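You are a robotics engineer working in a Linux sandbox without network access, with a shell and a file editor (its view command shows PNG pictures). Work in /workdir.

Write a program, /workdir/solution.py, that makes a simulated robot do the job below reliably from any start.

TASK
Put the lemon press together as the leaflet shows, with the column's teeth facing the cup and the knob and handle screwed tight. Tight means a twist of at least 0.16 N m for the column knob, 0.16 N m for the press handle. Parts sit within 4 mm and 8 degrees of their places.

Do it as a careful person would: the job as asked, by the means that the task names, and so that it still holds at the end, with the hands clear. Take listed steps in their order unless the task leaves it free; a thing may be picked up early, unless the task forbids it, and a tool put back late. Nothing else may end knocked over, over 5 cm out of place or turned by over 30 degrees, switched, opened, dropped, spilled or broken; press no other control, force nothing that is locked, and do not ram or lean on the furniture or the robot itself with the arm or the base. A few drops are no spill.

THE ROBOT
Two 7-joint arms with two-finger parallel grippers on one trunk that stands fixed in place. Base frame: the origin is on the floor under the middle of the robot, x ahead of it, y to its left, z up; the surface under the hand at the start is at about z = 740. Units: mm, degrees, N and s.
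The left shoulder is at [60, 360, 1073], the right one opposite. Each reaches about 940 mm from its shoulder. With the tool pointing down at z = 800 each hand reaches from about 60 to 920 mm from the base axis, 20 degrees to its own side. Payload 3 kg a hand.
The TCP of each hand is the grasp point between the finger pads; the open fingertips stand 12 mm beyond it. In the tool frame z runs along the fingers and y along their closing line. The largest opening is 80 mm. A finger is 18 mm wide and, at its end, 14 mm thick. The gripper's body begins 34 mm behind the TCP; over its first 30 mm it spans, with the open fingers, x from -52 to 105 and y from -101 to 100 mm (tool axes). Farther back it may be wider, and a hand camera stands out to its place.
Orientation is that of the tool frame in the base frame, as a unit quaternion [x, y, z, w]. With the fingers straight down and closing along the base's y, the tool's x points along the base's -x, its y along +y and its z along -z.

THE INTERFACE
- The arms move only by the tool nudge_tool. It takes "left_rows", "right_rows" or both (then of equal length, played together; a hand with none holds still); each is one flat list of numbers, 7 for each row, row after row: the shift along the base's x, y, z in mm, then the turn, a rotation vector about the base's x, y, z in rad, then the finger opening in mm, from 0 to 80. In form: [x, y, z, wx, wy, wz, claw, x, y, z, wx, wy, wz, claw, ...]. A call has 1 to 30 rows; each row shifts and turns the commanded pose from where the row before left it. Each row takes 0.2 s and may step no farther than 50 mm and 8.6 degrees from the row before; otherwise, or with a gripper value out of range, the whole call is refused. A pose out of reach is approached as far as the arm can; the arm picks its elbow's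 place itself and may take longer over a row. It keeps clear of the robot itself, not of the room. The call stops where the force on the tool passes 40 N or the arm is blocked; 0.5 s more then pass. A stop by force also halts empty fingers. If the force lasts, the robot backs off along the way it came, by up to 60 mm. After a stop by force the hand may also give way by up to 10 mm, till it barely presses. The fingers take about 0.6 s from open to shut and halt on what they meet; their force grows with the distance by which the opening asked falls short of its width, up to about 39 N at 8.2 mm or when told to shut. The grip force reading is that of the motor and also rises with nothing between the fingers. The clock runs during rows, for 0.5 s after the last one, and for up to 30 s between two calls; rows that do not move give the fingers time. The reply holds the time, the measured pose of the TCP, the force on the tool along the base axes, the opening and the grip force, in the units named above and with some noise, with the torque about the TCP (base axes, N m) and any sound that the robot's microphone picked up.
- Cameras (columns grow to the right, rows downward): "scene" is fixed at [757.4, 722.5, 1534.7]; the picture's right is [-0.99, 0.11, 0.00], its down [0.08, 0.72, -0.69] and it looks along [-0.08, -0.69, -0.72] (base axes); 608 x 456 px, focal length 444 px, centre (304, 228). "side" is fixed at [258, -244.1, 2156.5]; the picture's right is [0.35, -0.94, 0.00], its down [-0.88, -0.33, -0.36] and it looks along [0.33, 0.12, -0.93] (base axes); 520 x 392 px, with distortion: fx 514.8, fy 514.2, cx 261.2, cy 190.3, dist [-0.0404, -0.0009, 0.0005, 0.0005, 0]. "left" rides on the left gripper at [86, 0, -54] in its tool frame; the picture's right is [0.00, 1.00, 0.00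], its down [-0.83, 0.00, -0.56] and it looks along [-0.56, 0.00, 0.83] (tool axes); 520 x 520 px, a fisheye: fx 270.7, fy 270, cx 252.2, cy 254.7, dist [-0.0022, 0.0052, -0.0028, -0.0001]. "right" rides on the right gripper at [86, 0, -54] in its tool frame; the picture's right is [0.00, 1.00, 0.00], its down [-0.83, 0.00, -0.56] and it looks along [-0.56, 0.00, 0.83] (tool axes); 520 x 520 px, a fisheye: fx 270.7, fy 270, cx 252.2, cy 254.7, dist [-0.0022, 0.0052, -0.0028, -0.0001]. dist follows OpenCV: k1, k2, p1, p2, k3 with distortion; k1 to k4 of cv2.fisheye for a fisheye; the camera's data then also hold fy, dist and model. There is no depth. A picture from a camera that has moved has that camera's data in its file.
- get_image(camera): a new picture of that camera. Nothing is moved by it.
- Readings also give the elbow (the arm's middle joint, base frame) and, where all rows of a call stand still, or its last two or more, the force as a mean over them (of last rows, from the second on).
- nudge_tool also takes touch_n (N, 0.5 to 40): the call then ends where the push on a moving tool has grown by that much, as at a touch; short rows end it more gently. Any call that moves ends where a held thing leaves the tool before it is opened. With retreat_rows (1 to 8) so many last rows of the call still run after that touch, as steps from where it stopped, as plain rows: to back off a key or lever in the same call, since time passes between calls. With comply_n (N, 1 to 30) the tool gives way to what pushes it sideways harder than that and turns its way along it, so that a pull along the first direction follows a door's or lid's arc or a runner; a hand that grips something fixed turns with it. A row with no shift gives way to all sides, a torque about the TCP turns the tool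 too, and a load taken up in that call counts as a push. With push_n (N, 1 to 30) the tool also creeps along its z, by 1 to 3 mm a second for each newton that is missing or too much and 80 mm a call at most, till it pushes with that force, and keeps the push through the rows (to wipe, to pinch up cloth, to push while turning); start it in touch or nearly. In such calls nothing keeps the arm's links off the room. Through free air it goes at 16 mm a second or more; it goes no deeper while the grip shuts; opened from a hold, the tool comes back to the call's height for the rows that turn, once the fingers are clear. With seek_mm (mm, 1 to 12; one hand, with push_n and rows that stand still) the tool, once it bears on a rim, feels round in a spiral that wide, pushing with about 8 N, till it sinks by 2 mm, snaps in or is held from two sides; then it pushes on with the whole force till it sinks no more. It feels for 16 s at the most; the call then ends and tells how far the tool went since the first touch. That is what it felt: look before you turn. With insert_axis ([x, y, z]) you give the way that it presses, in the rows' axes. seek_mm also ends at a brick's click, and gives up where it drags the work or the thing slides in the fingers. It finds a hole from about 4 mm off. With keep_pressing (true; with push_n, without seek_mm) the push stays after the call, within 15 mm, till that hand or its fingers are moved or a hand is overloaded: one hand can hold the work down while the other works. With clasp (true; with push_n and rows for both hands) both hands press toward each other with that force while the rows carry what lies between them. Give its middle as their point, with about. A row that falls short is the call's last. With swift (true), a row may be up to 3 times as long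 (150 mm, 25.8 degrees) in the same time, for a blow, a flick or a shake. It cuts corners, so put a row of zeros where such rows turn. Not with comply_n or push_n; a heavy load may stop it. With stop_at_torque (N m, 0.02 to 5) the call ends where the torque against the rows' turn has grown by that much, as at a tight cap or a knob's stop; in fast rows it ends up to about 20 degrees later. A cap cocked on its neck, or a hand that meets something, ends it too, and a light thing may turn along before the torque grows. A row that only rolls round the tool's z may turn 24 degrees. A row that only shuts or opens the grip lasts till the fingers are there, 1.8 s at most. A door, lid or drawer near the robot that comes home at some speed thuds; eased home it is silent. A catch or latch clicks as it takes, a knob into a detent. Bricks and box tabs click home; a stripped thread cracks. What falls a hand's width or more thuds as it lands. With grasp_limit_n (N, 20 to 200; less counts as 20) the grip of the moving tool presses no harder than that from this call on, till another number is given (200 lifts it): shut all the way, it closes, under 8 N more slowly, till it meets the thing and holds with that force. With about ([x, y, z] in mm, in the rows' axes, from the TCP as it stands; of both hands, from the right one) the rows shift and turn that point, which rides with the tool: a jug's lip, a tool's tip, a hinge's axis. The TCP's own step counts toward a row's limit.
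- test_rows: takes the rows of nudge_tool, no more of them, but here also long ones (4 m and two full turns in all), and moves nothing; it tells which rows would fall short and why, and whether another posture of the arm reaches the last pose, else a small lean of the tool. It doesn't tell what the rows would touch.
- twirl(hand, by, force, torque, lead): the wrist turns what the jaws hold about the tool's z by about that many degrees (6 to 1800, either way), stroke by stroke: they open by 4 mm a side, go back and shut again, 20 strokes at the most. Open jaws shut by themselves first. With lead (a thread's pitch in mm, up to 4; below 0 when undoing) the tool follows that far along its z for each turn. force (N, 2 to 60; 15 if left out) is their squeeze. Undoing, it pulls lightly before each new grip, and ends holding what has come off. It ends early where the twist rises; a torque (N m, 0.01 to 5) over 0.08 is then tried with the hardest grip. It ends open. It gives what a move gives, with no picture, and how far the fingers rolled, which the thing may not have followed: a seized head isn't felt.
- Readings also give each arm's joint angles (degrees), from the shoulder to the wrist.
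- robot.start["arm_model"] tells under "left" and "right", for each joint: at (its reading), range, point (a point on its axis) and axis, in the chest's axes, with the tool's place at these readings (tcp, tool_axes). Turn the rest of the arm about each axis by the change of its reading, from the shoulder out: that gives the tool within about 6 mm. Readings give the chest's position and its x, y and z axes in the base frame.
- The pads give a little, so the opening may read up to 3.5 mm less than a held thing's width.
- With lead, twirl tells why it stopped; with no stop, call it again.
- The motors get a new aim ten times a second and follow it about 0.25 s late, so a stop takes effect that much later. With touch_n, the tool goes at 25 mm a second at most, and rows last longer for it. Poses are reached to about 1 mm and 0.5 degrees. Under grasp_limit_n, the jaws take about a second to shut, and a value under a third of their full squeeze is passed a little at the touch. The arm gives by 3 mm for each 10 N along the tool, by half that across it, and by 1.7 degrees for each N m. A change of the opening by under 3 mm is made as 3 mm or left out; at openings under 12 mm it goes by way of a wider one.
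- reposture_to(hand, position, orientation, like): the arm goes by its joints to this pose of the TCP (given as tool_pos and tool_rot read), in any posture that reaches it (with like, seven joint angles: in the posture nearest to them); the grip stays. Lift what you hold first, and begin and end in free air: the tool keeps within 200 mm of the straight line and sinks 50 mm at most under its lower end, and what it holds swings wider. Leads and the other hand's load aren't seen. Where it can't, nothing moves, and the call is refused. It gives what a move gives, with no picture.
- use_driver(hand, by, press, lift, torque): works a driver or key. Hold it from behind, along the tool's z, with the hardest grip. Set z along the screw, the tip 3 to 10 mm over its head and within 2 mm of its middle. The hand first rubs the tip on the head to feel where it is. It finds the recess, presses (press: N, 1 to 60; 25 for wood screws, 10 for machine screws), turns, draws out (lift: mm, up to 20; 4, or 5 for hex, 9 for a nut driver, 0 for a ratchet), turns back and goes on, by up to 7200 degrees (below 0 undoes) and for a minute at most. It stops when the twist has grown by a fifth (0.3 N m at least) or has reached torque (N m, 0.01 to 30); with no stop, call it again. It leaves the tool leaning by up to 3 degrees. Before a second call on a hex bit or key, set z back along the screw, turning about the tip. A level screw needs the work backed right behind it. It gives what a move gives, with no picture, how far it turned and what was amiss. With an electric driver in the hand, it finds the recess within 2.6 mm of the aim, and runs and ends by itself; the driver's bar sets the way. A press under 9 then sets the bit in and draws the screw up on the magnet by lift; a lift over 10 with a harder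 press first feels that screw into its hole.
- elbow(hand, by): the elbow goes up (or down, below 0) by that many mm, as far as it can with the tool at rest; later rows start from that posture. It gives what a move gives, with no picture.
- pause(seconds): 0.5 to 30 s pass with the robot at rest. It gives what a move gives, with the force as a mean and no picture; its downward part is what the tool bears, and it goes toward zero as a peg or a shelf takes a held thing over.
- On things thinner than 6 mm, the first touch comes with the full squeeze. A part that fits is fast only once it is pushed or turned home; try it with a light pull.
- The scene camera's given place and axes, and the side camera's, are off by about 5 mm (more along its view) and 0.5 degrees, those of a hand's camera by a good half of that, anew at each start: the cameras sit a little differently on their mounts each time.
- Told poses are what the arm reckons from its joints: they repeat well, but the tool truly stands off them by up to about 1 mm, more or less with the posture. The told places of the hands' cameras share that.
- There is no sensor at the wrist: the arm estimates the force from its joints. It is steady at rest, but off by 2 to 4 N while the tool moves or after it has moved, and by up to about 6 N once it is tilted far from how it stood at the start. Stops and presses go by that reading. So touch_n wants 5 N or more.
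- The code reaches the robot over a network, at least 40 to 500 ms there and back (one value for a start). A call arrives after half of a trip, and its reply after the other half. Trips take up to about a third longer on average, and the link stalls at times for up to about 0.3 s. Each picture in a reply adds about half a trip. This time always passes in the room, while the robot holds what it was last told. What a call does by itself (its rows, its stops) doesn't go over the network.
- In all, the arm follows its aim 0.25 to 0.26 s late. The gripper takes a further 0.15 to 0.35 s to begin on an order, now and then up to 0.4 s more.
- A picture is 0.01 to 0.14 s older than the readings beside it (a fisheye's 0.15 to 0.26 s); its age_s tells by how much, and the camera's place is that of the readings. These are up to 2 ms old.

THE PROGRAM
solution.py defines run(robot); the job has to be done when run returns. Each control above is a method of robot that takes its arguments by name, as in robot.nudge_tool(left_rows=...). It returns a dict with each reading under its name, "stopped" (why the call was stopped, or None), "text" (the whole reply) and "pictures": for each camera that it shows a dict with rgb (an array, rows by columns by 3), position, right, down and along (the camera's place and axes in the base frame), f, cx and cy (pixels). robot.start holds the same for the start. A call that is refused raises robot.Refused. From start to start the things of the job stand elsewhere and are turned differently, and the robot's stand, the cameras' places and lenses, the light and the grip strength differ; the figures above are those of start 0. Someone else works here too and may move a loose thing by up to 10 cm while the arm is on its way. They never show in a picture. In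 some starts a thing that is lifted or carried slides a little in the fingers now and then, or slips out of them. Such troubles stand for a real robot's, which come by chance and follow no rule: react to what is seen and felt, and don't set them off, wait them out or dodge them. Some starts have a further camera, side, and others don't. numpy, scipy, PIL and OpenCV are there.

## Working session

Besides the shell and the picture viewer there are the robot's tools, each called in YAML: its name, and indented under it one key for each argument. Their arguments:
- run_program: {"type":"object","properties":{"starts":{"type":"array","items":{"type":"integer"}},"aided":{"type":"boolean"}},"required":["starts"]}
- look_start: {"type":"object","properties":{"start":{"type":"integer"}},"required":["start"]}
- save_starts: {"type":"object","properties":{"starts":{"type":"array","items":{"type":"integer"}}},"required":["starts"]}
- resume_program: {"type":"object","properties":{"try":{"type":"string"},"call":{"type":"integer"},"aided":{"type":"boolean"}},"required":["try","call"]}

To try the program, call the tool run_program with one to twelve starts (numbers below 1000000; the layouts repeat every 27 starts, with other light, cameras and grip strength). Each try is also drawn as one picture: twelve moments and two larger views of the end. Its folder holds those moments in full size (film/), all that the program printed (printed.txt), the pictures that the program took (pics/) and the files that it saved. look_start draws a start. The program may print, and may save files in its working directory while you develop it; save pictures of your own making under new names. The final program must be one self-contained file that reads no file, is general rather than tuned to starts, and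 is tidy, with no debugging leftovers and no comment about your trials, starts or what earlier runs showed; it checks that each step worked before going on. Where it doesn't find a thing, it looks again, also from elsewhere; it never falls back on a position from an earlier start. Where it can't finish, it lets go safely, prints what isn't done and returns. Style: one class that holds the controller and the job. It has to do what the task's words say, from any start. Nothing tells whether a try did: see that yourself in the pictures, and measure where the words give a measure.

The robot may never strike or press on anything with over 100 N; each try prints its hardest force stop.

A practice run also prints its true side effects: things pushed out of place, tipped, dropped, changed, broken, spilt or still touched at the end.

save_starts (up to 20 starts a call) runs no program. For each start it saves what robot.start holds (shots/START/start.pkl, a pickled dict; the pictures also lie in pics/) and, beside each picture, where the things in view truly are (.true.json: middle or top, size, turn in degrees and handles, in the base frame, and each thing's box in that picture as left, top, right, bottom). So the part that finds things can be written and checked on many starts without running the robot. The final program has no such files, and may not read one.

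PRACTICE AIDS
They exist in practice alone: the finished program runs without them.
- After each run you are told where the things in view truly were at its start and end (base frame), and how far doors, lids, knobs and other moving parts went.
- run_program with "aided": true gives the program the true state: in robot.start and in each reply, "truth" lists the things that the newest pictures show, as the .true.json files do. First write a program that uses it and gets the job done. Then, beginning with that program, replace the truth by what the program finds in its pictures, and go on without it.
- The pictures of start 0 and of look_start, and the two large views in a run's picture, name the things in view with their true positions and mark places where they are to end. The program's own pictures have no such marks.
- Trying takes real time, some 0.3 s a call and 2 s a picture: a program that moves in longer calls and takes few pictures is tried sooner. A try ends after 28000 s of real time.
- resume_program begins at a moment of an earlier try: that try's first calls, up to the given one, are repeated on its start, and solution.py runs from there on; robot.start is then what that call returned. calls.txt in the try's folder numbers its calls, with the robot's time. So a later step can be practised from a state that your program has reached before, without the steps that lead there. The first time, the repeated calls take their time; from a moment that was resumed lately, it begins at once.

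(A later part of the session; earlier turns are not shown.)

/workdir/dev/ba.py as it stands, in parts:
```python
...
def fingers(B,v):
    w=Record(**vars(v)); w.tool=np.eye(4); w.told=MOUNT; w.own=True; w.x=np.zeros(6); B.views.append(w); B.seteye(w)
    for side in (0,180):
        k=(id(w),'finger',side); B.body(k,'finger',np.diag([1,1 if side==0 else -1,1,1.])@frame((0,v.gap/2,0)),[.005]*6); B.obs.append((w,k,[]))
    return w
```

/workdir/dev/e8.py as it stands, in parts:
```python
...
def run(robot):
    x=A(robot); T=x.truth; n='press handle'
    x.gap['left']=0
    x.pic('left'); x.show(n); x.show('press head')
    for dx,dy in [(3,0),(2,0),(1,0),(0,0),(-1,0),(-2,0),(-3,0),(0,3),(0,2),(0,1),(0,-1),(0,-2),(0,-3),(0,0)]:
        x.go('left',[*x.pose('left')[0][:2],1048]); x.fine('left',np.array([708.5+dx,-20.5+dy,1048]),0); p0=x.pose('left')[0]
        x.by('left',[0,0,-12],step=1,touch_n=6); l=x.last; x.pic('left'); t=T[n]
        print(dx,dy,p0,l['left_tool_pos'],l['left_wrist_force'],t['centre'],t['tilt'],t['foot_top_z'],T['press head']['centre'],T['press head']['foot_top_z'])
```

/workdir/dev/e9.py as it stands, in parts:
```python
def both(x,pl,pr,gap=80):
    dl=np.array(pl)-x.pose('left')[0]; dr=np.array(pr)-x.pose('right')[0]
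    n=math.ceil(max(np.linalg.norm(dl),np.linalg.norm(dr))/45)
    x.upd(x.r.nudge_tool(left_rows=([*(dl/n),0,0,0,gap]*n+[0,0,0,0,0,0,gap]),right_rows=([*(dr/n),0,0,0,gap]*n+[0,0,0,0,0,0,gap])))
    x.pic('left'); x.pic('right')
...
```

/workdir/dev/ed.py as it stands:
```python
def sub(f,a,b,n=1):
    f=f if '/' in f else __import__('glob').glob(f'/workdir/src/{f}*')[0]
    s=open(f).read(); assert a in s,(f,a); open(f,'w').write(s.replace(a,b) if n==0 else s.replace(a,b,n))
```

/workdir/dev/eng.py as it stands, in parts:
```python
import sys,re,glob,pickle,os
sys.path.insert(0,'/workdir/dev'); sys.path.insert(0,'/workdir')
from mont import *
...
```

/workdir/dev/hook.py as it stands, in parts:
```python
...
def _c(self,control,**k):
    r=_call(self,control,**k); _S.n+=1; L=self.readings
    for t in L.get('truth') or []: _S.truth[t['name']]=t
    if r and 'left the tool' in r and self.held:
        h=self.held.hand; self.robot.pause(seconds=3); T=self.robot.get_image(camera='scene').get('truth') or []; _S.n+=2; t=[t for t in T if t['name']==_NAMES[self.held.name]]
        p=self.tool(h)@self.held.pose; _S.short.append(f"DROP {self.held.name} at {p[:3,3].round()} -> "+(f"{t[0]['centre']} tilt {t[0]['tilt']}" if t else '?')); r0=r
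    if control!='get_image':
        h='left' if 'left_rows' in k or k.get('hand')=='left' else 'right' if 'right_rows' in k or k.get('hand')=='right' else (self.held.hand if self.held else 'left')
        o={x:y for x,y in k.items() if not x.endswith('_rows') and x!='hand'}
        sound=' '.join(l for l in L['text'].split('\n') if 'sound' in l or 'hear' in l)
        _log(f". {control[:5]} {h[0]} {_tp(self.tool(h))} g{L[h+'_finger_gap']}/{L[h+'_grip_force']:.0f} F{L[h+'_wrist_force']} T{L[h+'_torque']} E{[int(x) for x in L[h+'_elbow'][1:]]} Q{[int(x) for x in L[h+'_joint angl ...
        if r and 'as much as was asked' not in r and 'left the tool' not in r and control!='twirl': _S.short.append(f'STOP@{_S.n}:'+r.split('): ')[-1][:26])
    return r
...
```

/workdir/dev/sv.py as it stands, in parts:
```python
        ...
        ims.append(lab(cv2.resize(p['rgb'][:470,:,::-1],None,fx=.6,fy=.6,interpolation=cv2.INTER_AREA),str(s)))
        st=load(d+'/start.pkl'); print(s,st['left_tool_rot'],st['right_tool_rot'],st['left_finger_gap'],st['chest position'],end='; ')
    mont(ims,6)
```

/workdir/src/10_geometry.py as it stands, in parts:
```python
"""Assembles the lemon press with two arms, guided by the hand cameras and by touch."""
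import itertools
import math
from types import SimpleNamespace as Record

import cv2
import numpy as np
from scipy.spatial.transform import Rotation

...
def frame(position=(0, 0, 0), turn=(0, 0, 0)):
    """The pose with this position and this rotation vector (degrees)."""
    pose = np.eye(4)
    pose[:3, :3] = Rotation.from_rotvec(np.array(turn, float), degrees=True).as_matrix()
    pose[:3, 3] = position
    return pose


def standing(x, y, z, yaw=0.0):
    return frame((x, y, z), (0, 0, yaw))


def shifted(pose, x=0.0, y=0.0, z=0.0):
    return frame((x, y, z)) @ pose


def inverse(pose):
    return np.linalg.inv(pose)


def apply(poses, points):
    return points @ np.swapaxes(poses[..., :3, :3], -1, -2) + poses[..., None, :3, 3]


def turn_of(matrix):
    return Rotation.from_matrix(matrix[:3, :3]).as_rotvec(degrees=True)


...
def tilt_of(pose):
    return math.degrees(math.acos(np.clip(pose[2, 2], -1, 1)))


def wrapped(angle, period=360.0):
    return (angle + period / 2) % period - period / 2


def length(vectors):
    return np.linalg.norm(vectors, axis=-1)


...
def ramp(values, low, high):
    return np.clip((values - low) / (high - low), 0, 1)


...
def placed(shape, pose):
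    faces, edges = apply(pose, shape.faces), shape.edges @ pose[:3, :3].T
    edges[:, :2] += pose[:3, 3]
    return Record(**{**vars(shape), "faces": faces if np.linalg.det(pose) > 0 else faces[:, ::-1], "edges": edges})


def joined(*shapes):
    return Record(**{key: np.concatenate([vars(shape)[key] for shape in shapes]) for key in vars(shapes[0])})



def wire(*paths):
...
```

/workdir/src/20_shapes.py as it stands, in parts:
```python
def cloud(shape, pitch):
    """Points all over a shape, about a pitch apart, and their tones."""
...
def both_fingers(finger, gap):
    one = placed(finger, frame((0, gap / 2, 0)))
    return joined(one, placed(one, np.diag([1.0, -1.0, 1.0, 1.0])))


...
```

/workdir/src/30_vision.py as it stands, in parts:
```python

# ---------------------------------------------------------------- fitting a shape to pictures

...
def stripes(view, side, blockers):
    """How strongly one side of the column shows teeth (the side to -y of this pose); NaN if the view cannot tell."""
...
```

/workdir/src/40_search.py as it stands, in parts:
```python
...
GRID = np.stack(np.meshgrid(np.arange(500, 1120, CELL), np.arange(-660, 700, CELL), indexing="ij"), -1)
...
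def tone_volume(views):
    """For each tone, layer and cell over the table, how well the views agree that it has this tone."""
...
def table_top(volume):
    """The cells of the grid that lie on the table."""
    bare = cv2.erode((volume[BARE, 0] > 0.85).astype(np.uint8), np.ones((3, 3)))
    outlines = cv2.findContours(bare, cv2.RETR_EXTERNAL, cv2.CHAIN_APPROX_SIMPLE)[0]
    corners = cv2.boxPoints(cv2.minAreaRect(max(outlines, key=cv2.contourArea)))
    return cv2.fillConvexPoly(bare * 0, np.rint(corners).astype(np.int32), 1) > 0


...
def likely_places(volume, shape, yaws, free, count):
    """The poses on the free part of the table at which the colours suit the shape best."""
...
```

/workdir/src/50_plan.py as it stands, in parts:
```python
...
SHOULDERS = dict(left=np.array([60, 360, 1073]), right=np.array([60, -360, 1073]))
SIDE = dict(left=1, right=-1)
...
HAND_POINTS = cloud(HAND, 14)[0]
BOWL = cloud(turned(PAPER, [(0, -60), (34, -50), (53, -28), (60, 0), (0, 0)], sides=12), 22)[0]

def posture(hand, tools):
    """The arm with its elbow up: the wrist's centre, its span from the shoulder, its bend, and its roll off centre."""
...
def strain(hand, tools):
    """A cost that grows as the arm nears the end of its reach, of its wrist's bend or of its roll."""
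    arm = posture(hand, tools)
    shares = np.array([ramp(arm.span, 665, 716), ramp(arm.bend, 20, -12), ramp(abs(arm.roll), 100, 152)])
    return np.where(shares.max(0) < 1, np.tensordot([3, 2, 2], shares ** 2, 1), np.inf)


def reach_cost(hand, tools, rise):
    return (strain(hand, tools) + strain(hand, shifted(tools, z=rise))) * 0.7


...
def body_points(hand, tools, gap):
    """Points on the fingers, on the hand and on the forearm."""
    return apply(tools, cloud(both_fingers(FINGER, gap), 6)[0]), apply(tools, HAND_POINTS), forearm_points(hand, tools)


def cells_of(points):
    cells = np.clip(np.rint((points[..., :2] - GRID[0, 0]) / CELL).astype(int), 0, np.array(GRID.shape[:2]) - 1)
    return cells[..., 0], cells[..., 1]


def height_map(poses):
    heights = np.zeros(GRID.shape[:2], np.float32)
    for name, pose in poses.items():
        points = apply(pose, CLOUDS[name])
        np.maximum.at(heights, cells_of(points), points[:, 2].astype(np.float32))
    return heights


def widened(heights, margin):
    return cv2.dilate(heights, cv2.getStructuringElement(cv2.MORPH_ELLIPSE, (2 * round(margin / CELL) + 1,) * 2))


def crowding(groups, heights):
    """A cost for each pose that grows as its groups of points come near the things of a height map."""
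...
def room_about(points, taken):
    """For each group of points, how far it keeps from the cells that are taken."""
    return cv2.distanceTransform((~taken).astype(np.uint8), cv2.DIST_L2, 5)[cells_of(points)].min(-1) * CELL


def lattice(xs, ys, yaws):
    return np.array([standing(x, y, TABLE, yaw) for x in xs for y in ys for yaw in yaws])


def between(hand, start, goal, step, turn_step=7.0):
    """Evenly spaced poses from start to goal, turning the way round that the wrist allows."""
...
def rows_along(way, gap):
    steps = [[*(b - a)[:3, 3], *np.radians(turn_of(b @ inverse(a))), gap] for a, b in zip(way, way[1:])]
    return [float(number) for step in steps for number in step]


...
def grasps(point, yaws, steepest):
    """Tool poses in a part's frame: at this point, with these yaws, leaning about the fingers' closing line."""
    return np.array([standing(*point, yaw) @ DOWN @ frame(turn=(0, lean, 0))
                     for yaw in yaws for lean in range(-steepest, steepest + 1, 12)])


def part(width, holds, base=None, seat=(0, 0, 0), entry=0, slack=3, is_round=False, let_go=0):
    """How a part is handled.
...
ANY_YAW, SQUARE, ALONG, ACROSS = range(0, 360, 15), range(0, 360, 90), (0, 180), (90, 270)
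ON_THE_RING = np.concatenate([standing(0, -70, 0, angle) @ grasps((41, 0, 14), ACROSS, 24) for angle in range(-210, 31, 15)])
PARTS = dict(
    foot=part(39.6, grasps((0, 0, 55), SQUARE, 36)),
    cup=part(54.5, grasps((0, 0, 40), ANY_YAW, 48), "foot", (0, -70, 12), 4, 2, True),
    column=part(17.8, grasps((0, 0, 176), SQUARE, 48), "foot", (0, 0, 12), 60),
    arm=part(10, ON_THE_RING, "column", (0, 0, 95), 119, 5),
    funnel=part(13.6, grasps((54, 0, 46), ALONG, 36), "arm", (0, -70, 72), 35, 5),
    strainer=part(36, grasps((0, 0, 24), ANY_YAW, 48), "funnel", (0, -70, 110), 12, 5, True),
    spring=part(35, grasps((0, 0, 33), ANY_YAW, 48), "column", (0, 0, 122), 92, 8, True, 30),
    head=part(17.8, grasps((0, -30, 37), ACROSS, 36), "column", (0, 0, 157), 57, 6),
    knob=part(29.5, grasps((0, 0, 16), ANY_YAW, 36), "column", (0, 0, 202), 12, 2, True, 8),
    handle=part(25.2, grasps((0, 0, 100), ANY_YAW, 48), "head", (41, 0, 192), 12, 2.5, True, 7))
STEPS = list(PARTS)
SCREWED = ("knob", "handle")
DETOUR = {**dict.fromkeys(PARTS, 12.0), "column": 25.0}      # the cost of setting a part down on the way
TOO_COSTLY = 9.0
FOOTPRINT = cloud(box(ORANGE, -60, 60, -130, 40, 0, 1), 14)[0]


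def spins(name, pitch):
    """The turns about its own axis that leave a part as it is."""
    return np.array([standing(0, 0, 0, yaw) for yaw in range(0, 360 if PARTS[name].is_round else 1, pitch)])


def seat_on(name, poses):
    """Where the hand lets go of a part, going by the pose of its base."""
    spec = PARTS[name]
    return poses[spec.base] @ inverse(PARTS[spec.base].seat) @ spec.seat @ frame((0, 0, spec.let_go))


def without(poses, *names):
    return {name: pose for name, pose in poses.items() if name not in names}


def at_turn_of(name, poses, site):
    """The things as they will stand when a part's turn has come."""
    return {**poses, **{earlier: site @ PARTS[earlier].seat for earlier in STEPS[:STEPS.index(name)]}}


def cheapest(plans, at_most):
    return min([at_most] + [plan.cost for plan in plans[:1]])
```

```bash
cd /workdir && cp -r src /tmp/src_v1 && cp -r src dev/src_v1 && cat > /tmp/e.py <<'E'
import sys; sys.path.insert(0,'/workdir/dev')
from ed import sub
sub('10','import itertools\nimport math\n','import itertools\nimport math\nfrom collections import Counter\n')
sub('10','from scipy.spatial.transform','from scipy.spatial import ConvexHull\nfrom scipy.spatial.transform')
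sub('10','''def wrapped(''','''def lean_of(tools):
    """How many degrees the fingers are from pointing straight down."""
    return np.degrees(np.arccos(np.clip(-tools[..., 2, 2], -1, 1)))


def wrapped(''')
sub('10','''    return Record(**{key: np.concatenate([vars(shape)[key] for shape in shapes]) for key in vars(shapes[0])})


''','''    return Record(**{key: np.concatenate([vars(shape)[key] for shape in shapes]) for key in vars(shapes[0])})

''')
sub('30','< 36:','< 44:')
sub('50','''BOWL = cloud''','''HAND_CORNERS = np.array([(106, 0, -40), (106, 0, -82), (-53, 0, -34), (0, 102, -34), (0, -102, -34)])
FINGERTIPS = np.array([(x, y, 12) for x in (-9, 9) for y in (-30, 30)])
BOWL = cloud''')
sub('50','''ramp(arm.span, 665, 716)''','''ramp(arm.span, 665, 718)''')
sub('50','''def reach_cost(hand, tools, rise):
    return (strain(hand, tools) + strain(hand, shifted(tools, z=rise))) * 0.7
''','''def lowest(poses, points):
    return (poses[..., 2, :3] @ points.T).min(-1) + poses[..., 2, 3]


def reach_cost(hand, tools, rise):
    """The cost of coming down to these poses from a little higher up."""
    cost = (strain(hand, tools) + strain(hand, shifted(tools, z=rise))) * 0.7 + lean_of(tools) / 40
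    return np.where(lowest(tools, HAND_CORNERS) > TABLE + 2, cost, np.inf)
''')
s=open('/workdir/src/50_plan.py').read()
i=s.index('PARTS = dict(\n')
s=s[:i]+'''PARTS = dict(
    foot=part(39.6, grasps((0, 0, 55), SQUARE, 36)),
    cup=part(54.5, grasps((0, 0, 40), ANY_YAW, 72), "foot", (0, -70, 12), 4, 2, True),
    column=part(17.8, grasps((0, 0, 176), SQUARE, 72), "foot", (0, 0, 12), 60),
    arm=part(10, ON_THE_RING, "column", (0, 0, 95), 119, 5),
    funnel=part(13.6, grasps((54, 0, 46), ALONG, 48), "arm", (0, -70, 72), 35, 5),
    strainer=part(36, grasps((0, 0, 24), ANY_YAW, 48), "funnel", (0, -70, 110), 12, 5, True),
    spring=part(35, grasps((0, 0, 33), ANY_YAW, 72), "column", (0, 0, 122), 92, 8, True, 19),
    head=part(17.8, grasps((0, -30, 37), ACROSS, 48), "column", (0, 0, 157), 57, 6),
    knob=part(29.5, grasps((0, 0, 16), ANY_YAW, 72), "column", (0, 0, 202), 12, 2, True, 8),
    handle=part(25.2, grasps((0, 0, 100), ANY_YAW, 72), "head", (41, 0, 192), 12, 2.5, True, 7))
STEPS = list(PARTS)
SCREWED = ("knob", "handle")
SELF_RIGHTING = ("cup", "spring", "knob")                       # squat enough to stand up when let go aslant
DETOUR = {**dict.fromkeys(PARTS, 12.0), "column": 25.0}         # the cost of setting a part down on the way
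HARD, TOO_HARD = 7.0, 13.0                                      # costs of a grasp
FOOTPRINT = cloud(box(ORANGE, -60, 60, -130, 40, 0, 1), 14)[0]
TIPPED = [standing(0, 0, 0, yaw) @ frame((13, 0, 11.3), (0, -35, 0)) for yaw in range(0, 360, 30)]


def spins(name, pitch):
    """The turns about its own axis that leave a part as it is."""
    return np.array([standing(0, 0, 0, yaw) for yaw in range(0, 360 if PARTS[name].is_round else 1, pitch)])


def grounded(name, pose):
    """A part that is turned like this pose, on z = 0 and with its middle over the origin."""
    points = apply(pose, CLOUDS[name])
    return shifted(pose, *-points[:, :2].mean(0), -points[:, 2].min())


def rests(name):
    """The ways in which a part that has fallen over may lie: on each side of its hull that is under its middle."""
    middle = CLOUDS[name].mean(0)
    planes = ConvexHull(SHAPES[name].faces.reshape(-1, 3)).equations
    downs, heights = planes[:, :3], -planes @ [*middle, 1]
    overhang = ((middle + downs * heights[:, None]) @ downs.T + planes[:, 3]).max(1)
    found = [np.array([0, 0, -1.0])]
    for down in downs[[index for index in np.argsort(heights) if overhang[index] < 0.3]]:
        down = np.array([length(down[:2]), 0, down[2]]) if PARTS[name].is_round else down
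        if max(dot(down, other) for other in found) < 0.9:
            found.append(down)
    turns = [Rotation.align_vectors([[0, 0, -1]], [down])[0] for down in found[1:]]
    return [grounded(name, frame(turn=turn.as_rotvec(degrees=True))) for turn in turns]


def stances(name, pose):
    """The ways in which a part may be set down: upright and, if it lies, also aslant or as it is."""
    tilt = tilt_of(pose)
    if tilt < 45:
        return np.eye(4)[None]
    lying = standing(0, 0, 0, -math.degrees(math.atan2(pose[1, 2], pose[0, 2]))) @ pose
    tilts = (tilt, 28) if name in SELF_RIGHTING else (tilt,)
    return np.array([np.eye(4)] + [grounded(name, frame(turn=(0, left - tilt, 0)) @ lying) for left in tilts])


def seat_of(name, poses):
    """Where a part belongs, going by the pose of its base."""
    spec = PARTS[name]
    return poses[spec.base] @ inverse(PARTS[spec.base].seat) @ spec.seat


def without(poses, *names):
    return {name: pose for name, pose in poses.items() if name not in names}


def at_turn_of(name, poses, site):
    """The things as they will stand when a part's turn has come."""
    return {**poses, **{earlier: site @ PARTS[earlier].seat for earlier in STEPS[:STEPS.index(name)]}}


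def cheapest(plans, at_most):
    return min([at_most] + [plan.cost for plan in plans[:1]])
'''
open('/workdir/src/50_plan.py','w').write(s)
E
python3 /tmp/e.py
cat > src/60_job.py <<'E'


# ---------------------------------------------------------------- the controller and the job

SEARCH_ORDER = ("leaflet", "foot", "block", "arm", "head", "strainer", "funnel", "cup", "column", "handle", "spring",
                "knob")
STATIONS = dict(left=((560, 290, 80), (640, 470, 20), (790, 280, 50), (660, 90, 80)),        # x, y and finger gap
                right=((560, -250, 80), (640, -360, 20), (770, -260, 50), (660, -60, 80)))
GOOD_MATCH, POOR_MATCH = 0.45, 0.35
ON_TABLE = (2, 0.3, 0.01, 2)                                    # the doubt about a thing that has been found
PROBES = ((0, 0), (0, 0), (1.5, 0), (-1.5, 0), (0, 1.5), (0, -1.5))
PITCH, TIGHT = 1.25, 0.16
MOST_TRIES = 9


class LemonPressJob:
    """Moves one part at a time, as the state of the table calls for.

    An InterruptedError tells that a move went wrong: everything is then looked at anew. A RuntimeError ends the job.
    """

    def __init__(self, robot):
        self.robot = robot
        self.readings = dict(robot.start)
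        self.gaps = dict.fromkeys(HANDS, 80.0)
        self.mounts = {}                                        # each hand's camera in its tool frame
        self.table = np.ones(GRID.shape[:2], bool)
        self.poses = {}                                         # the things that are found and not held
        self.fitted = {}                                        # the parts on the foot, in its frame
        self.riders = dict(foot=self.fitted, block=dict(IN_BLOCK))
        self.site = None                                        # where the foot is to stand
        self.held = None
        self.tries = Counter()                                  # how often a hand has gone for each part
        self.doubted = set()                                    # the things that once seemed to have been moved

    # ------------------------------------------------------------ moving

    def call(self, control, **arguments):
        """Uses one of the robot's controls. Returns why it was stopped, or None."""
        reply = getattr(self.robot, control)(**arguments)
        self.readings.update(reply)
        if self.held and reply["stopped"]:
            self.readings.update(self.robot.pause(seconds=1))
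        if self.held and self.readings[self.held.hand + "_finger_gap"] < 2.5:
            name, self.held = self.held.name, None
            raise InterruptedError(f"the {name} slipped out of the fingers")
        return reply["stopped"]

    def tool(self, hand):
        turn = Rotation.from_quat(self.readings[hand + "_tool_rot"]).as_rotvec(degrees=True)
        return frame(self.readings[hand + "_tool_pos"], turn)

    def miss(self, hand, goal):
        """How far the tool is from a goal: the larger of the mm and the degrees."""
        error = inverse(goal) @ self.tool(hand)
        return max(length(error[:3, 3]), length(turn_of(error)))

    def move(self, hand, goal, step=40.0, turn_step=7.0, **options):
        """Goes straight to the goal. Returns why the arm was stopped, or None."""
        for _ in range(6):
            way = between(hand, self.tool(hand), goal, step, turn_step)
            stopped = self.call("nudge_tool", **{hand + "_rows": rows_along([*way, goal][:31], self.gaps[hand])}, **options)
            if stopped or len(way) <= 30:
                break
        return stopped

    def settle(self, hand, goal, tries=3):
        for _ in range(tries):
            if self.miss(hand, goal) < 0.6 or self.move(hand, goal, 10):
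                break

    def set_gap(self, hand, gap):
        self.gaps[hand] = min(gap, 80.0)
        self.call("nudge_tool", **{hand + "_rows": [0.0] * 6 + [self.gaps[hand]]})

    def obstacles(self, poses):
        """The height map of these things, with a wall beyond the table's ends and back."""
        within = widened(np.logical_or.accumulate(self.table[::-1])[::-1].astype(np.uint8), 32)
        return np.maximum(height_map(poses), np.where(within, 0, TABLE + 200)).astype(np.float32)

    def clear_levels(self, hand, poses):
        """The height to which each of these tool poses must rise for the arm, with what it holds, to be clear."""
        groups, floor = list(body_points(hand, poses, self.gaps[hand])), TABLE + 55
        if self.held:
            groups.append(apply(poses @ self.held.pose, CLOUDS[self.held.name][::3]))
            floor = TABLE if self.held.name == "foot" else floor
        limit = np.maximum(widened(self.obstacles(self.poses), 16), floor) + 14
        lacking = np.max([(limit[cells_of(points)] - points[..., 2]).max(-1) for points in groups], 0)
        return poses[:, 2, 3] + np.maximum(lacking, 0)

    def travel(self, hand, goal, stay_up=False):
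        """Goes up, across and down to the goal, keeping low for as long as it can. Returns whether it got there."""
        way = between(hand, self.tool(hand), goal, 12, 6)
        way[:, 2, 3] = way[0, 2, 3]
        levels = np.maximum.accumulate(self.clear_levels(hand, way))
        top = max(levels[-1], goal[2, 3])
        climb = np.argmax(np.maximum(top - levels - 25, 0) * np.arange(len(way)))
        legs = [(way[0], levels[climb]), (way[climb], levels[climb])] if climb > 3 else []
        legs += [(way[climb if legs else 0], top), (goal, top)] + [(goal, goal[2, 3])] * (not stay_up)
        heavy = self.held and self.held.name == "foot"          # its sway alone may stop the arm
        step = 12 if heavy else 25 if self.held else 40
        for pose, level in legs:
            leg = shifted(pose, z=level - pose[2, 3])
            for _ in range(3 if heavy else 1):
                if self.miss(hand, leg) < 2 or not self.move(hand, leg, step):
                    break
            if self.miss(hand, leg) > 9:
                return False
        return True

    def go(self, hand, goal, stay_up=False):
        if not self.travel(hand, goal, stay_up):
            raise InterruptedError(f"the {hand} hand was held up on its way")

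    def park(self, hand):
        rest = standing(420, 370 * SIDE[hand] + 30, TABLE + 350) @ DOWN
        if self.miss(hand, rest) > 10:
            level = max(TABLE + 290, height_map(without(self.poses, "leaflet")).max() + 60)
            self.move(hand, shifted(self.tool(hand), z=max(0, level - self.tool(hand)[2, 3])))
            self.call("reposture_to", hand=hand, position=rest[:3, 3].tolist(), orientation=[0, 1, 0, 0],
                      like=list(self.robot.start[hand + "_joint angles"]))

    def reaches(self, hand, poses):
        """Whether the robot reckons that the tool gets through these poses, in this order."""
        poses = [self.tool(hand), *poses]
        way = [poses[0]] + [pose for a, b in zip(poses, poses[1:]) for pose in between(hand, a, b, 200, 45)[1:]]
        return "fall short" not in self.robot.test_rows(**{hand + "_rows": rows_along(way[:31], 80)})["text"]

    # ------------------------------------------------------------ seeing

    def look(self, hand):
        self.call("get_image", camera=hand)
        picture, tool = self.readings["pictures"][hand], self.tool(hand)
        return Record(rgb=picture["rgb"].astype(np.float32), hand=hand, tool=tool, dist=list(picture["dist"]),
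                      gap=self.readings[hand + "_finger_gap"], eye=tool @ self.mounts.get(hand, CAMERA_MOUNT),
                      focal=np.array([picture["f"], picture["fy"]]), centre=np.array([picture["cx"], picture["cy"]]))

    def look_about(self, hand, pose):
        """Views from either side of a pose, as low as is safe."""
        sides = [pose @ frame((0, side, 0)) for side in (-50, 50)]
        return [self.look(hand) for side in sides if self.travel(hand, side, stay_up=True)]

    def look_round_press(self, hand):
        """Slanting views of the press from three sides."""
        middle = (self.poses["foot"] @ frame((0, -45, 115)))[:3, 3]
        facing = math.degrees(math.atan2(*(middle - SHOULDERS[hand])[1::-1]))
        poses = np.array([standing(*middle, facing + yaw) @ frame((-105, 0, 80)) @ DOWN for yaw in (-70, 0, 70)])
        self.gaps[hand] = 80.0
        poses[:, 2, 3] = self.clear_levels(hand, poses)
        return [self.look(hand) for pose in poses if self.travel(hand, pose)]

    def calibrate(self, hand, views):
        """Finds how the camera sits on its mount, from where it sees its own fingers."""
        sights = [(Record(**{**vars(view), "eye": CAMERA_MOUNT}), both_fingers(FINGER_LINES, view.gap), [])
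                  for view in views]
        result = fit(sights, CAMERA_MOUNT, (1.9, 1.9, 4.5, 0.2, 0.2, 0.2), 20)
        if result.match >= GOOD_MATCH:
            self.mounts[hand] = inverse(result.motion) @ CAMERA_MOUNT
            for view in views:
                view.eye = view.tool @ self.mounts[hand]

    def blockers(self, view, name):
        """The triangles that may hide a thing in a view: the hand, what it holds, and the other things."""
        faces = [apply(view.tool, joined(PALM, both_fingers(FINGER, view.gap)).faces)]
        if self.held and self.held.name != name:
            faces.append(apply(view.tool @ self.held.pose, SHAPES[self.held.name].faces))
        return faces + [apply(pose, SHAPES[other].faces) for other, pose in self.poses.items() if other != name]

    def with_riders(self, name):
        riders = self.riders.get(name, {})
        return joined(SHAPES[name], *(placed(SHAPES[rider], pose) for rider, pose in riders.items()))

    def free_things(self):
        return [name for name in SEARCH_ORDER if all(name not in riders for riders in self.riders.values())]

    def put(self, name, pose):
        self.poses[name] = pose
        for base, riders in self.riders.items():
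            if name == base:
                self.poses.update({rider: pose @ relative for rider, relative in riders.items()})
            elif name in riders:
                riders[name] = inverse(self.poses[base]) @ pose

    def forget(self, name):
        """Drops what is known of the place of a thing that stands free, and of what it carries."""
        if name in self.free_things():
            self.poses = without(self.poses, name, *self.riders.get(name, ()))

    def measure(self, name, pose, views, spread, reach, shape=None):
        """Fits a thing's shape to views. The spread is the doubt sideways, upward, in tilt and in yaw."""
        sideways, upward, tilt, yaw = spread
        axes = pose
        if tilt_of(pose) > 15:
            axes, upward, tilt = frame(apply(pose, CLOUDS[name]).mean(0)), max(upward, 1), max(tilt, 2)
        elif name in PARTS and PARTS[name].is_round:
            yaw = 0.01
        sights = [(view, placed(shape or SHAPES[name], pose), self.blockers(view, name)) for view in views]
        result = fit(sights, axes, (sideways, sideways, upward, tilt, tilt, yaw), reach)
        result.pose = result.motion @ pose
        return result

    def locate(self, name, views, spread, reach=12):
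        """Corrects the pose of a thing, if the views show it about where it was thought to be. Returns the match."""
        result = self.measure(name, self.poses[name], views, spread, reach)
        if result.match >= GOOD_MATCH:
            self.put(name, result.pose)
            if name == "column" and name not in self.fitted:
                self.find_teeth(views)
        return result.match

    def find_teeth(self, views):
        """Turns the column's pose to the side that shows teeth, or else away from those that are seen to be smooth."""
        sides = [self.poses["column"] @ standing(0, 0, 0, yaw) for yaw in SQUARE]
        seen = np.fmax.reduce([[stripes(view, side, self.blockers(view, "column")) for side in sides] for view in views])
        self.put("column", sides[np.argmax(np.where(np.isnan(seen), 0.02, seen))])

    def locate_held(self, view):
        """Corrects the pose of the held part in the hand, in which it may have slid down or swung."""
        held = self.held
        blockers = [apply(inverse(view.tool), faces) for faces in self.blockers(view, held.name)]
        in_tool = Record(**{**vars(view), "eye": inverse(view.tool) @ view.eye})

        def attempt(pose, spread, reach, bonus=0.0):
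            result = fit([(in_tool, placed(SHAPES[held.name], pose), blockers)], np.eye(4), spread, reach)
            return Record(pose=result.motion @ pose, match=result.match, merit=result.match + bonus)

        results = [attempt(held.pose, (0.8, 0.5, 0.8, 0.6, 1.5, 0.8), 8, 0.05), attempt(held.pose, (3, 1, 4, 1, 6, 1.5), 30)]
        if max(result.match for result in results) < held.match - 0.1:
            results += [attempt(frame(-slide * view.tool[2, :3], (0, swing, 0)) @ held.pose, (3, 1, 3, 1, 6, 1.5), 24, -0.05)
                        for slide in (0, 8, 16, 24) for swing in (-18, 0, 18)]
        best = max(results, key=lambda result: result.merit)
        if best.match >= POOR_MATCH:
            held.pose, held.match = best.pose, best.match

    def watch(self, view):
        """Checks that a view shows the things nearby where they were."""
        for name in self.free_things():
            if name not in self.doubted and length(self.poses[name][:2, 3] - view.tool[:2, 3]) < 260:
                result = self.measure(name, self.poses[name], [view], ON_TABLE, 6)
                if result.seen > 0.5 and result.match < POOR_MATCH:
                    self.doubted.add(name)
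                    raise InterruptedError(f"the {name} is not where it was")

    def find_on_press(self, name, views):
        """The best fit of a part at its seat. The strainer may also have tipped in the funnel."""
        seat = seat_of(name, self.poses)
        seated = self.measure(name, seat, views, (1.5, 2.5, 2, 2), 16)
        tipped = [self.measure(name, seat @ tip, views, (2, 1.5, 4, 8), 8) for tip in TIPPED if name == "strainer"]
        return max([seated, *tipped], key=lambda result: result.match + 0.06 * (result is seated))

    def search(self, name, volume, views):
        """Looks all over the table for a thing, by colour first and then by its edges, and then on the press."""
        shape = self.with_riders(name)
        free = widened(height_map(self.poses) + ~self.table, 4) == 0
        results = []
        for rest in [np.eye(4)] + (rests(name) if self.tries[name] and name != "foot" else []):
            yaws = np.arange(0, 360, 8.0)
            if name == "leaflet":
                free, yaws = free | True, np.arange(-135, -44, 3.0)
            elif name in PARTS and PARTS[name].is_round and abs(rest[2, 2]) > 0.99:
                yaws = yaws[:1]
            for place in likely_places(volume, placed(LIDDED.get(name, shape), rest), yaws, free, 6):
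                near = nearest(views, place)
                pose = self.measure(name, place @ rest, near, (8, 0.1, 0.01, 7), 20, shape).pose
                results.append(self.measure(name, pose, near, ON_TABLE, 6, shape))
        if self.tries[name] and self.base_is_ready(name):
            results.append(self.find_on_press(name, nearest(views, self.poses["foot"])))
        best = max(results, key=lambda result: result.match + 0.03 * (tilt_of(result.pose) < 15))
        if best.match >= GOOD_MATCH:
            self.put(name, best.pose)
            self.locate(name, nearest(views, best.pose), ON_TABLE, 4)

    def survey(self):
        """Looks over the table with both hands, from new places each round, till everything is found."""
        for shift in ((0, 0), (-50, 40), (10, -45)):
            views = []
            for hand, other in (HANDS, HANDS[::-1]):
                self.park(other)
                for x, y, gap in STATIONS[hand]:
                    self.gaps[hand] = gap
                    self.travel(hand, shifted(standing(x, y, TABLE + 300), *shift) @ DOWN, stay_up=True)
                    views.append(self.look(hand))
                if hand not in self.mounts:
                    self.calibrate(hand, [view for view in views if view.hand == hand])
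            volume = tone_volume(views)
            self.table = table_top(volume)
            if self.fitted and "foot" in self.poses:
                views += self.look_round_press(hand)
            self.park(hand)
            for name in self.free_things():
                if name in self.poses and self.locate(name, nearest(views, self.poses[name]), ON_TABLE, 6) < GOOD_MATCH:
                    self.forget(name)
            for name in self.free_things():
                if name not in self.poses:
                    self.search(name, volume, views)
            missing = [name for name in SHAPES if name not in self.poses]
            missing += [f"fingers of the {hand} hand" for hand in HANDS if hand not in self.mounts]
            if not missing:
                return self.take_stock(nearest(views, self.poses["foot"]))
        raise RuntimeError("the cameras did not find the " + " and the ".join(missing))

    # ------------------------------------------------------------ the state of the press

    def loose_parts(self):
        return [name for name in STEPS[1:] if name not in self.fitted]

    def base_is_ready(self, name):
        return "foot" in self.poses and PARTS[name].base in ("foot", *self.fitted)

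    def in_place(self, name, above=0):
        """Whether a part sits in its place, or up to so much higher."""
        if not self.base_is_ready(name):
            return False
        error = inverse(seat_of(name, self.poses)) @ self.poses[name]
        angle = tilt_of(error) if PARTS[name].is_round else length(turn_of(error))
        return length(error[:3, 3] - [0, 0, np.clip(error[2, 3], 0, above)]) < 4 and angle < 7

    def take_stock(self, views, tightened=None):
        """Counts the parts that are in place as fitted. A jolt may have tipped the strainer since it was."""
        if "strainer" in self.fitted:
            result = self.find_on_press("strainer", views)
            if result.match >= GOOD_MATCH and tilt_of(result.pose) > 15:
                del self.fitted["strainer"]
                self.put("strainer", result.pose)
        for name in self.loose_parts():
            if self.in_place(name) and (name not in SCREWED or name == tightened):
                self.fitted[name] = inverse(self.poses["foot"]) @ self.poses[name]

    # ------------------------------------------------------------ planning

    def grips(self, name, hand, poses, upright=False):
        """The best holds in which a hand can take a part from among these things, and what each costs."""
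        spec = PARTS[name]
        picks = poses[name] @ spec.holds[(lean_of(spec.holds) < 1) | (not upright)]
        cost = np.zeros(len(picks))
        if spec.is_round and not upright:                       # at a stretch, the fingers' very ends will do
            short = picks.copy()
            short[:, :2, 3] -= 12 * picks[:, :2, 2]
            picks, cost = np.concatenate([picks, short]), np.r_[cost, cost + 3]
        lifts = np.maximum(TABLE + 2 - lowest(picks, FINGERTIPS), 0)
        picks[:, 2, 3] += lifts
        cost = cost + lifts / 3 + reach_cost(hand, picks, 60)
        usable = np.isfinite(cost) & (lifts < 9) & (abs(picks[:, 2, 1]) < 0.25) & (lean_of(picks) < 52)
        groups = body_points(hand, picks[usable], spec.opening)
        cost = cost[usable] + crowding(groups, self.obstacles(without(poses, name)))
        cost[np.isinf(crowding(groups[1:], height_map({name: poses[name]})))] = np.inf
        best = np.argsort(cost)[:min(40, np.sum(cost < TOO_HARD))]
        return inverse(poses[name]) @ picks[usable][best], cost[best]

    def grasp_cost(self, name, poses):
        return min(self.grips(name, hand, poses)[1].min(initial=np.inf) for hand in HANDS)

    def plans(self, name, goals, poses, prices=0.0, base=None, held=None):
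        """Ways to bring a part to one of the goals with one grasp, or with the one that it is held in; cheapest first."""
        spec, heights = PARTS[name], self.obstacles(without(poses, name))
        rise = spec.entry - spec.let_go + 20 if base else 40
        plans = []
        for hand in [held.hand] if held else HANDS:
            holds, cost = (inverse(held.pose)[None], 0) if held else self.grips(name, hand, poses, base and name in SCREWED)
            puts = goals[:, None] @ holds
            rolling = abs(posture(hand, puts).roll - posture(hand, poses[name] @ holds).roll) / 300
            cost = cost + np.reshape(prices, (-1, 1)) + rolling + reach_cost(hand, puts, rise)
            best = np.unravel_index(np.argsort(cost, None)[:min(400, np.isfinite(cost).sum())], cost.shape)
            cost = cost[best] + crowding(body_points(hand, puts[best], spec.width + 8), heights)
            plans += [Record(name=name, hand=hand, pick=poses[name] @ holds[j], hold=holds[j], goal=goals[i], base=base,
                             rise=rise, cost=total) for i, j, total in zip(*best, cost) if np.isfinite(total)]
        return sorted(plans, key=lambda plan: plan.cost)

    def seating_plans(self, name, poses):
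        spec = PARTS[name]
        goals = seat_of(name, poses) @ frame((0, 0, spec.let_go)) @ spins(name, 15)
        return self.plans(name, goals, poses, base=spec.base)

    def aside_plans(self, name, for_part=None):
        """Ways to set a part on a free spot from which it can be seated, and where it is out of another's way."""
        others = without(self.poses, name)
        pose = self.tool(self.held.hand) @ self.held.pose if self.held else self.poses[name]
        taken = height_map(others) + height_map({"foot": self.site}) + ~self.table > 0
        spots = lattice(range(580, 800, 25), range(-350, 476, 25), [0] if PARTS[name].is_round else range(0, 360, 45))
        room = room_about(apply(spots, CLOUDS[name][::20]), taken)
        reach = np.min([length(spots[:, :2, 3] - SHOULDERS[hand][:2]) for hand in HANDS], 0)
        ranks = np.where(room > 15, 4 * ramp(room, 70, 15) + 4 * ramp(reach, 680, 800), np.inf)
        ranks += length(spots[:, :2, 3] - pose[:2, 3]) / 200
        ways = (spins(name, 30)[:, None] @ stances(name, pose)).reshape(-1, 4, 4)
        goals, prices = np.zeros((0, 4, 4)), []
        while len(goals) < 24 * len(ways) and np.isfinite(ranks.min()):
            index = ranks.argmin()
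            there, options = {**others, name: spots[index]}, spots[index] @ ways
            price = ranks[index]
            if for_part and self.grasp_cost(for_part, without(there, *self.movable_things(name, for_part))) > HARD:
                price += 30
            if name != "foot":
                price += cheapest(self.seating_plans(name, at_turn_of(name, there, self.site)), 30)
            lying, aslant = options[:, 2, 2] < 0.75, options[:, 2, 2] < 0.99
            prices.extend(price + 4 * aslant + lying * (20 + 10 * options[:, 0, 2]))
            goals = np.concatenate([goals, options])
            ranks[length(spots[:, :2, 3] - spots[index, :2, 3]) + 40 * length(spots[:, 0, :2] - spots[index, 0, :2]) < 55] = np.inf
        prices = np.where(room_about(apply(goals, CLOUDS[name][::20]), taken) > 12, prices, np.inf)
        return self.plans(name, goals, {**others, name: pose}, prices, held=self.held)

    def feasible(self, plans):
        """The first of the plans that the robot's own reckoning agrees with; a later one after many tries."""
        plans = plans[7 * max(0, self.tries[plans[0].name] - 2):] or plans if plans else plans
        for plan in plans[:3] + plans[3:120:6]:
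            put = plan.goal @ plan.hold
            level = max(plan.pick[2, 3] + 50, put[2, 3] + plan.rise)
            over = [shifted(pose, z=level - pose[2, 3]) for pose in (plan.pick, put)]
            if self.reaches(plan.hand, [over[0], plan.pick, *over, put]):
                return plan
        return None

    def movable_things(self, *apart_from):
        names = self.loose_parts() + ["foot"] * (not self.fitted)
        return [name for name in names if name not in apart_from]

    def hindrances(self, name):
        """What had best be moved before a part is grasped."""
        near = sorted(self.movable_things(name), key=lambda other: length((self.poses[other] - self.poses[name])[:2, 3]))
        best, least = (), self.grasp_cost(name, self.poses)
        for group in (group for count in (1, 2, 3) for group in itertools.combinations(near[:5], count)):
            bother = sum(DETOUR[other] for other in group) / 3
            cost = bother + self.grasp_cost(name, without(self.poses, *group)) if bother < least else np.inf
            best, least = (group, cost) if cost < least else (best, least)
        return sorted(best, key=lambda other: self.grasp_cost(other, self.poses) + DETOUR[other] / 3)

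    def clearing_plan(self, name):
        """The move that frees the way to a part, if it needs one."""
        return next(filter(None, (self.feasible(self.aside_plans(other, name)) for other in self.hindrances(name))), None)

    def crossed_by(self, sites):
        """For each site of the foot, which of the loose parts are in its way."""
        loose = [name for name in self.loose_parts() if name not in self.riders["block"]]
        rooms = [room_about(apply(sites, FOOTPRINT), height_map({name: self.poses[name]}) > 0) for name in loose]
        return [list(itertools.compress(loose, room < 14)) for room in np.transpose(rooms)]

    def site_cost(self, site, in_the_way):
        """What it would cost to bring the foot to a site and to build the press there."""
        poses = without(self.poses, *in_the_way)
        cost = 0 if np.allclose(site, poses["foot"]) else cheapest(self.plans("foot", site[None], poses), np.inf) / 2
        for name in STEPS[1:]:
            if name in poses:
                cost += cheapest(self.seating_plans(name, at_turn_of(name, poses, site)), DETOUR[name])
        return cost

    def choose_site(self):
        """Where both hands can best work on the foot."""
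        sites = np.concatenate([[self.poses["foot"]], lattice(range(590, 800, 22), range(-154, 199, 22), range(0, 360, 20))])
        outlines, crossed = apply(sites, FOOTPRINT), [[]] + self.crossed_by(sites[1:])
        price = 1 + length(outlines - outlines[0]).mean(1) / 60 + [6 * len(names) for names in crossed]
        fixed = without(self.poses, *(name for name in STEPS if name not in self.riders["block"]))
        price[room_about(outlines, height_map(fixed) + ~self.table > 0) < 12] = np.inf
        price[0] = 0
        ranks = price.copy()
        for name in STEPS[1:]:
            spec = PARTS[name]
            goals = (sites @ spec.seat)[:, None, None] @ spins(name, 90)[:, None]
            costs = [np.full(len(sites), DETOUR[name])]
            for hand in HANDS:
                holds, cost = self.grips(name, hand, self.poses, name in SCREWED)
                costs.append((cost[:8] + reach_cost(hand, goals @ holds[:8], spec.entry + 20)).min((1, 2), initial=np.inf))
            ranks += np.min(costs, 0)
        over_stud = (sites @ PARTS["handle"].seat)[:, None] @ grasps((0, 0, 100), SQUARE, 0)
        ranks += np.minimum(*(reach_cost(hand, over_stud, 40).min(1) for hand in HANDS))
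        ranks[0] = 0 if np.isfinite(ranks[0]) else np.inf
        options = []
        for _ in range(16):
            index = ranks.argmin()
            options.append((price[index] + self.site_cost(sites[index], crossed[index]), index))
            ranks[length(outlines - outlines[index]).mean(1) < 28 * (index > 0) + 1e-6] = np.inf
        return sites[min(options)[1]]

    def preparations(self):
        """The moves that come before the next step: fetching what would be out of reach, and placing the foot."""
        if self.site is None:
            self.site = self.choose_site()
        if self.fitted or length(apply(self.site, FOOTPRINT) - apply(self.poses["foot"], FOOTPRINT)).mean() < 14:
            self.site = self.poses["foot"]
        in_the_way = [] if self.site is self.poses["foot"] else self.crossed_by(self.site[None])[0]
        for name in self.loose_parts():
            alone = at_turn_of(name, without(self.poses, *self.movable_things(name)), self.site)
            if name in in_the_way or name != self.loose_parts()[0] and self.grasp_cost(name, alone) > HARD:
                yield self.clearing_plan(name) or self.feasible(self.aside_plans(name))
        if self.site is not self.poses["foot"] and not in_the_way:
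            yield self.feasible(self.plans("foot", self.site[None], self.poses)) or self.clearing_plan("foot")
        self.site = self.poses["foot"]

    def next_plan(self):
        """The move that is due, going by where everything now is."""
        if self.held:
            return self.feasible(self.aside_plans(self.held.name))
        name = self.loose_parts()[0]
        over_it = [other for other in STEPS[STEPS.index(name):] if other in self.fitted and other != "spring"]
        if over_it:
            return self.feasible(self.aside_plans(over_it[-1]))
        plan = next(filter(None, self.preparations()), None)
        plan = plan or self.clearing_plan(name) or self.feasible(self.seating_plans(name, self.poses))
        if not plan and name == "column":                       # it stands safest in the foot, till it is turned there
            turned_seats = seat_of(name, self.poses) @ np.array([standing(0, 0, 0, yaw) for yaw in SQUARE])
            plan = self.feasible(self.plans(name, turned_seats, self.poses, base="foot"))
        return plan or self.feasible(self.aside_plans(name))

    # ------------------------------------------------------------ handling

    def grasp(self, plan):
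        """Shuts the fingers on a part, after a look at its neighbours and a close look at it."""
        name, hand, spec = plan.name, plan.hand, PARTS[plan.name]
        self.gaps[hand] = spec.opening
        self.go(hand, shifted(plan.pick, z=55), stay_up=True)
        self.watch(self.look(hand))
        self.go(hand, shifted(plan.pick, z=55))
        if self.locate(name, [self.look(hand)], (4, 0.3, 0.3, 3), 20) < GOOD_MATCH:
            self.forget(name)
            raise InterruptedError(f"the {name} is not where it was")
        pick = self.poses[name] @ plan.hold
        if length((pick - plan.pick)[:3, 3]) > 25 or length(turn_of(inverse(pick) @ plan.pick)) > 25:
            raise InterruptedError(f"the {name} stands otherwise than was thought")
        self.settle(hand, shifted(pick, z=30))
        self.move(hand, pick, 5, touch_n=8)
        if self.tool(hand)[2, 3] < pick[2, 3] + 3:
            self.settle(hand, pick, 2)
            self.set_gap(hand, 0)
        if abs(self.readings[hand + "_finger_gap"] - spec.width) > 4:
            self.set_gap(hand, spec.opening)
            self.move(hand, shifted(pick, z=55), 9)
            self.forget(name)
            raise InterruptedError(f"the fingers missed the {name}")

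    def lift(self, plan):
        name, hand = plan.name, plan.hand
        in_hand = inverse(self.tool(hand)) @ self.poses.pop(name)
        self.held = Record(name=name, hand=hand, pose=shifted(in_hand, y=-(in_hand @ plan.hold)[1, 3]), match=0.65)
        if name in self.fitted and name in SCREWED:
            self.unscrew(hand)
        for riders in self.riders.values():
            riders.pop(name, None)
        self.move(hand, shifted(self.tool(hand), z=45 if name == "column" else 22), 6)
        self.locate_held(self.look(hand))

    def lower(self, plan):
        """Brings the held part down on its base, or on the table, feeling about if it does not go all the way."""
        name, hand, base, spec = plan.name, plan.hand, plan.base, PARTS[plan.name]
        rise, depth = (spec.entry - spec.let_go + 7, 3) if base else (10 if name == "foot" else 25, 14)
        on_base = inverse(self.poses[base] if base else np.eye(4)) @ plan.goal

        def tool_at(*offset):
            return (self.poses[base] if base else np.eye(4)) @ shifted(on_base, *offset) @ inverse(self.held.pose)

        def is_down():
            middle = inverse(self.tool(hand) @ self.held.pose) @ self.tool(hand)
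            return (self.tool(hand) - tool_at(0, 0, 0) @ self.held.pose @ middle)[2, 3] < spec.slack

        views = self.look_about(hand, tool_at(0, 0, rise)) if base else []
        for offset in PROBES:
            self.go(hand, tool_at(0, 0, rise + 8))
            views.append(self.look(hand))
            for view in views[:-4:-1][::-1]:
                self.locate_held(view)
            if base and self.locate(base, views, (1.5, 0.8, 0.7, 1.2)) < POOR_MATCH:
                raise InterruptedError(f"the {base} is not where it was")
            self.settle(hand, tool_at(*offset, rise), 4 if base else 1)
            self.move(hand, tool_at(*offset, -depth), 4, touch_n=24 if name == "foot" else 7)
            if not is_down():
                self.locate_held(self.look(hand))
            if is_down():
                return
            self.move(hand, tool_at(*offset, rise), 6)
            views = []
        raise InterruptedError(f"the {name} does not go down")

    def let_go(self):
        """Opens the fingers a little and draws the hand up."""
        (name, hand), self.held = (self.held.name, self.held.hand), None
        self.set_gap(hand, max(self.readings[hand + "_finger_gap"], PARTS[name].width) + 9)
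        self.move(hand, shifted(self.tool(hand), z=45), 9)

    def roll(self, hand, angle, turn_step, lead=0.0):
        """Rolls the tool about its own axis. Returns the torque against a turn that tightens."""
        self.move(hand, self.tool(hand) @ frame((0, 0, lead * angle / 360), (0, 0, angle)), turn_step=turn_step)
        return -dot(self.readings[hand + "_torque"], self.tool(hand)[:3, 2])

    def screw_down(self, name, hand):
        """Runs the knob or the handle down its thread, slowly at the end, lest the jolt there throw the strainer.

        The torque reading is rough, so the twist is a mean over a turn and a half of the wrist, less that of idle turns.
        """
        self.call("twirl", hand=hand, by=900, force=20, torque=0.3, lead=PITCH)
        idle, loaded = [], []
        for stroke in range(24):
            self.set_gap(hand, PARTS[name].width + 12)
            self.roll(hand, posture(hand, self.tool(hand)).roll - 60, 8)
            if stroke == 0:
                idle = [self.roll(hand, 10, 4) for _ in range(12)]
                continue
            self.set_gap(hand, 0)
            loaded += [self.roll(hand, 24, 4, PITCH) for _ in range(5)]
            self.roll(hand, -2, 2)
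            if len(loaded) >= 10 and np.mean(loaded[-10:]) - np.mean(idle) >= TIGHT:
                return True
        return False

    def unscrew(self, hand):
        for _ in range(5):
            if "come off" in (self.call("twirl", hand=hand, by=-900, force=60, lead=-PITCH) or ""):
                return
        self.let_go()
        raise RuntimeError("a screwed part that has to come off again does not")

    def carry_out(self, plan):
        """Moves a part as planned, and looks where it then is."""
        name, hand = plan.name, plan.hand
        screwing = plan.base and name in SCREWED
        if not self.held:
            self.grasp(plan)
            if screwing and self.in_place(name, above=10):
                self.held = Record(name=name, hand=hand, pose=inverse(self.tool(hand)) @ self.poses.pop(name))
            else:
                self.lift(plan)
                self.lower(plan)
        else:
            self.lower(plan)
        tight = screwing and self.screw_down(name, hand)
        pose = self.tool(hand) @ self.held.pose
        self.let_go()
        if plan.base:
            pose = self.poses[plan.base] @ plan.on_base if False else plan.goal @ frame((0, 0, -PARTS[name].let_go))
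        self.put(name, pose)
        views = self.look_about(hand, self.tool(hand)) + (self.look_round_press(hand) if plan.base else [])
        self.park(hand)
        if not views or self.locate(name, views, (1.5, 1.5, 2, 2), 16) < GOOD_MATCH:
            self.forget(name)
            raise InterruptedError(f"the {name} is not where it was put")
        if plan.base:
            self.take_stock(views, name if tight else None)

    # ------------------------------------------------------------ the job

    def assemble(self):
        unsure = True
        while self.loose_parts():
            if unsure and not self.held:
                self.survey()
                unsure = False
                continue
            plan = self.next_plan()
            if not plan or self.tries[plan.name] >= MOST_TRIES:
                raise RuntimeError(f"there is no way to fit the {self.loose_parts()[0]}")
            self.tries[plan.name] += 1
            try:
                self.carry_out(plan)
            except InterruptedError as trouble:
                print(f"Looking again: {trouble}.")
                unsure = True
                if not self.held:
                    self.park(plan.hand)

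    def run(self):
        try:
            self.assemble()
            print("The press is put together.")
        except (RuntimeError, self.robot.Refused) as trouble:
            print(f"Stopped: {trouble}. Not fitted: {', '.join(self.loose_parts())}.")
        with contextlib.suppress(InterruptedError):
            if self.held:
                self.move(self.held.hand, shifted(self.tool(self.held.hand), z=-350), 4, touch_n=8)
                self.let_go()
        for hand in HANDS:
            self.park(hand)


def run(robot):
    LemonPressJob(robot).run()
E
python3 - <<'E'
import sys; sys.path.insert(0,'/workdir/dev')
from ed import sub
sub('10','import itertools\n','import contextlib\nimport itertools\n')
open('/workdir/src/40_search.py','a').write('''

def nearest(views, pose):
    """The four views that see a place on the table best."""
    return sorted(views, key=lambda view: length(view.eye[:3, 3] + 150 * view.eye[:3, 2] - pose[:3, 3]))[:4]
''')
E
grep -h "locate \(foot\|column\|arm\|funnel\|head\) .*0.80 0.70" -B1 runs/02[01]_*/log.txt | grep -v "^--" | paste - - | awk '{for(i=1;i<=NF;i++) if($i=="locate") n=$(i+1); print n,$4}' | sort | awk '{if($1!=p){printf "\n%s:",$1;k=0} if(k++<7) printf " %s",$2; p=$1}'
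```

```text
arm: m0.67 m0.70 m0.72 m0.74 m0.74 m0.76 m0.76
column: m0.33 m0.55 m0.56 m0.57 m0.59 m0.61 m0.61
foot: m0.64 m0.65 m0.69 m0.69 m0.70 m0.70 m0.71
funnel: m0.62 m0.64 m0.64 m0.65 m0.67 m0.68 m0.69
head: m0.67 m0.67 m0.70 m0.70 m0.74 m0.74 m0.75
```

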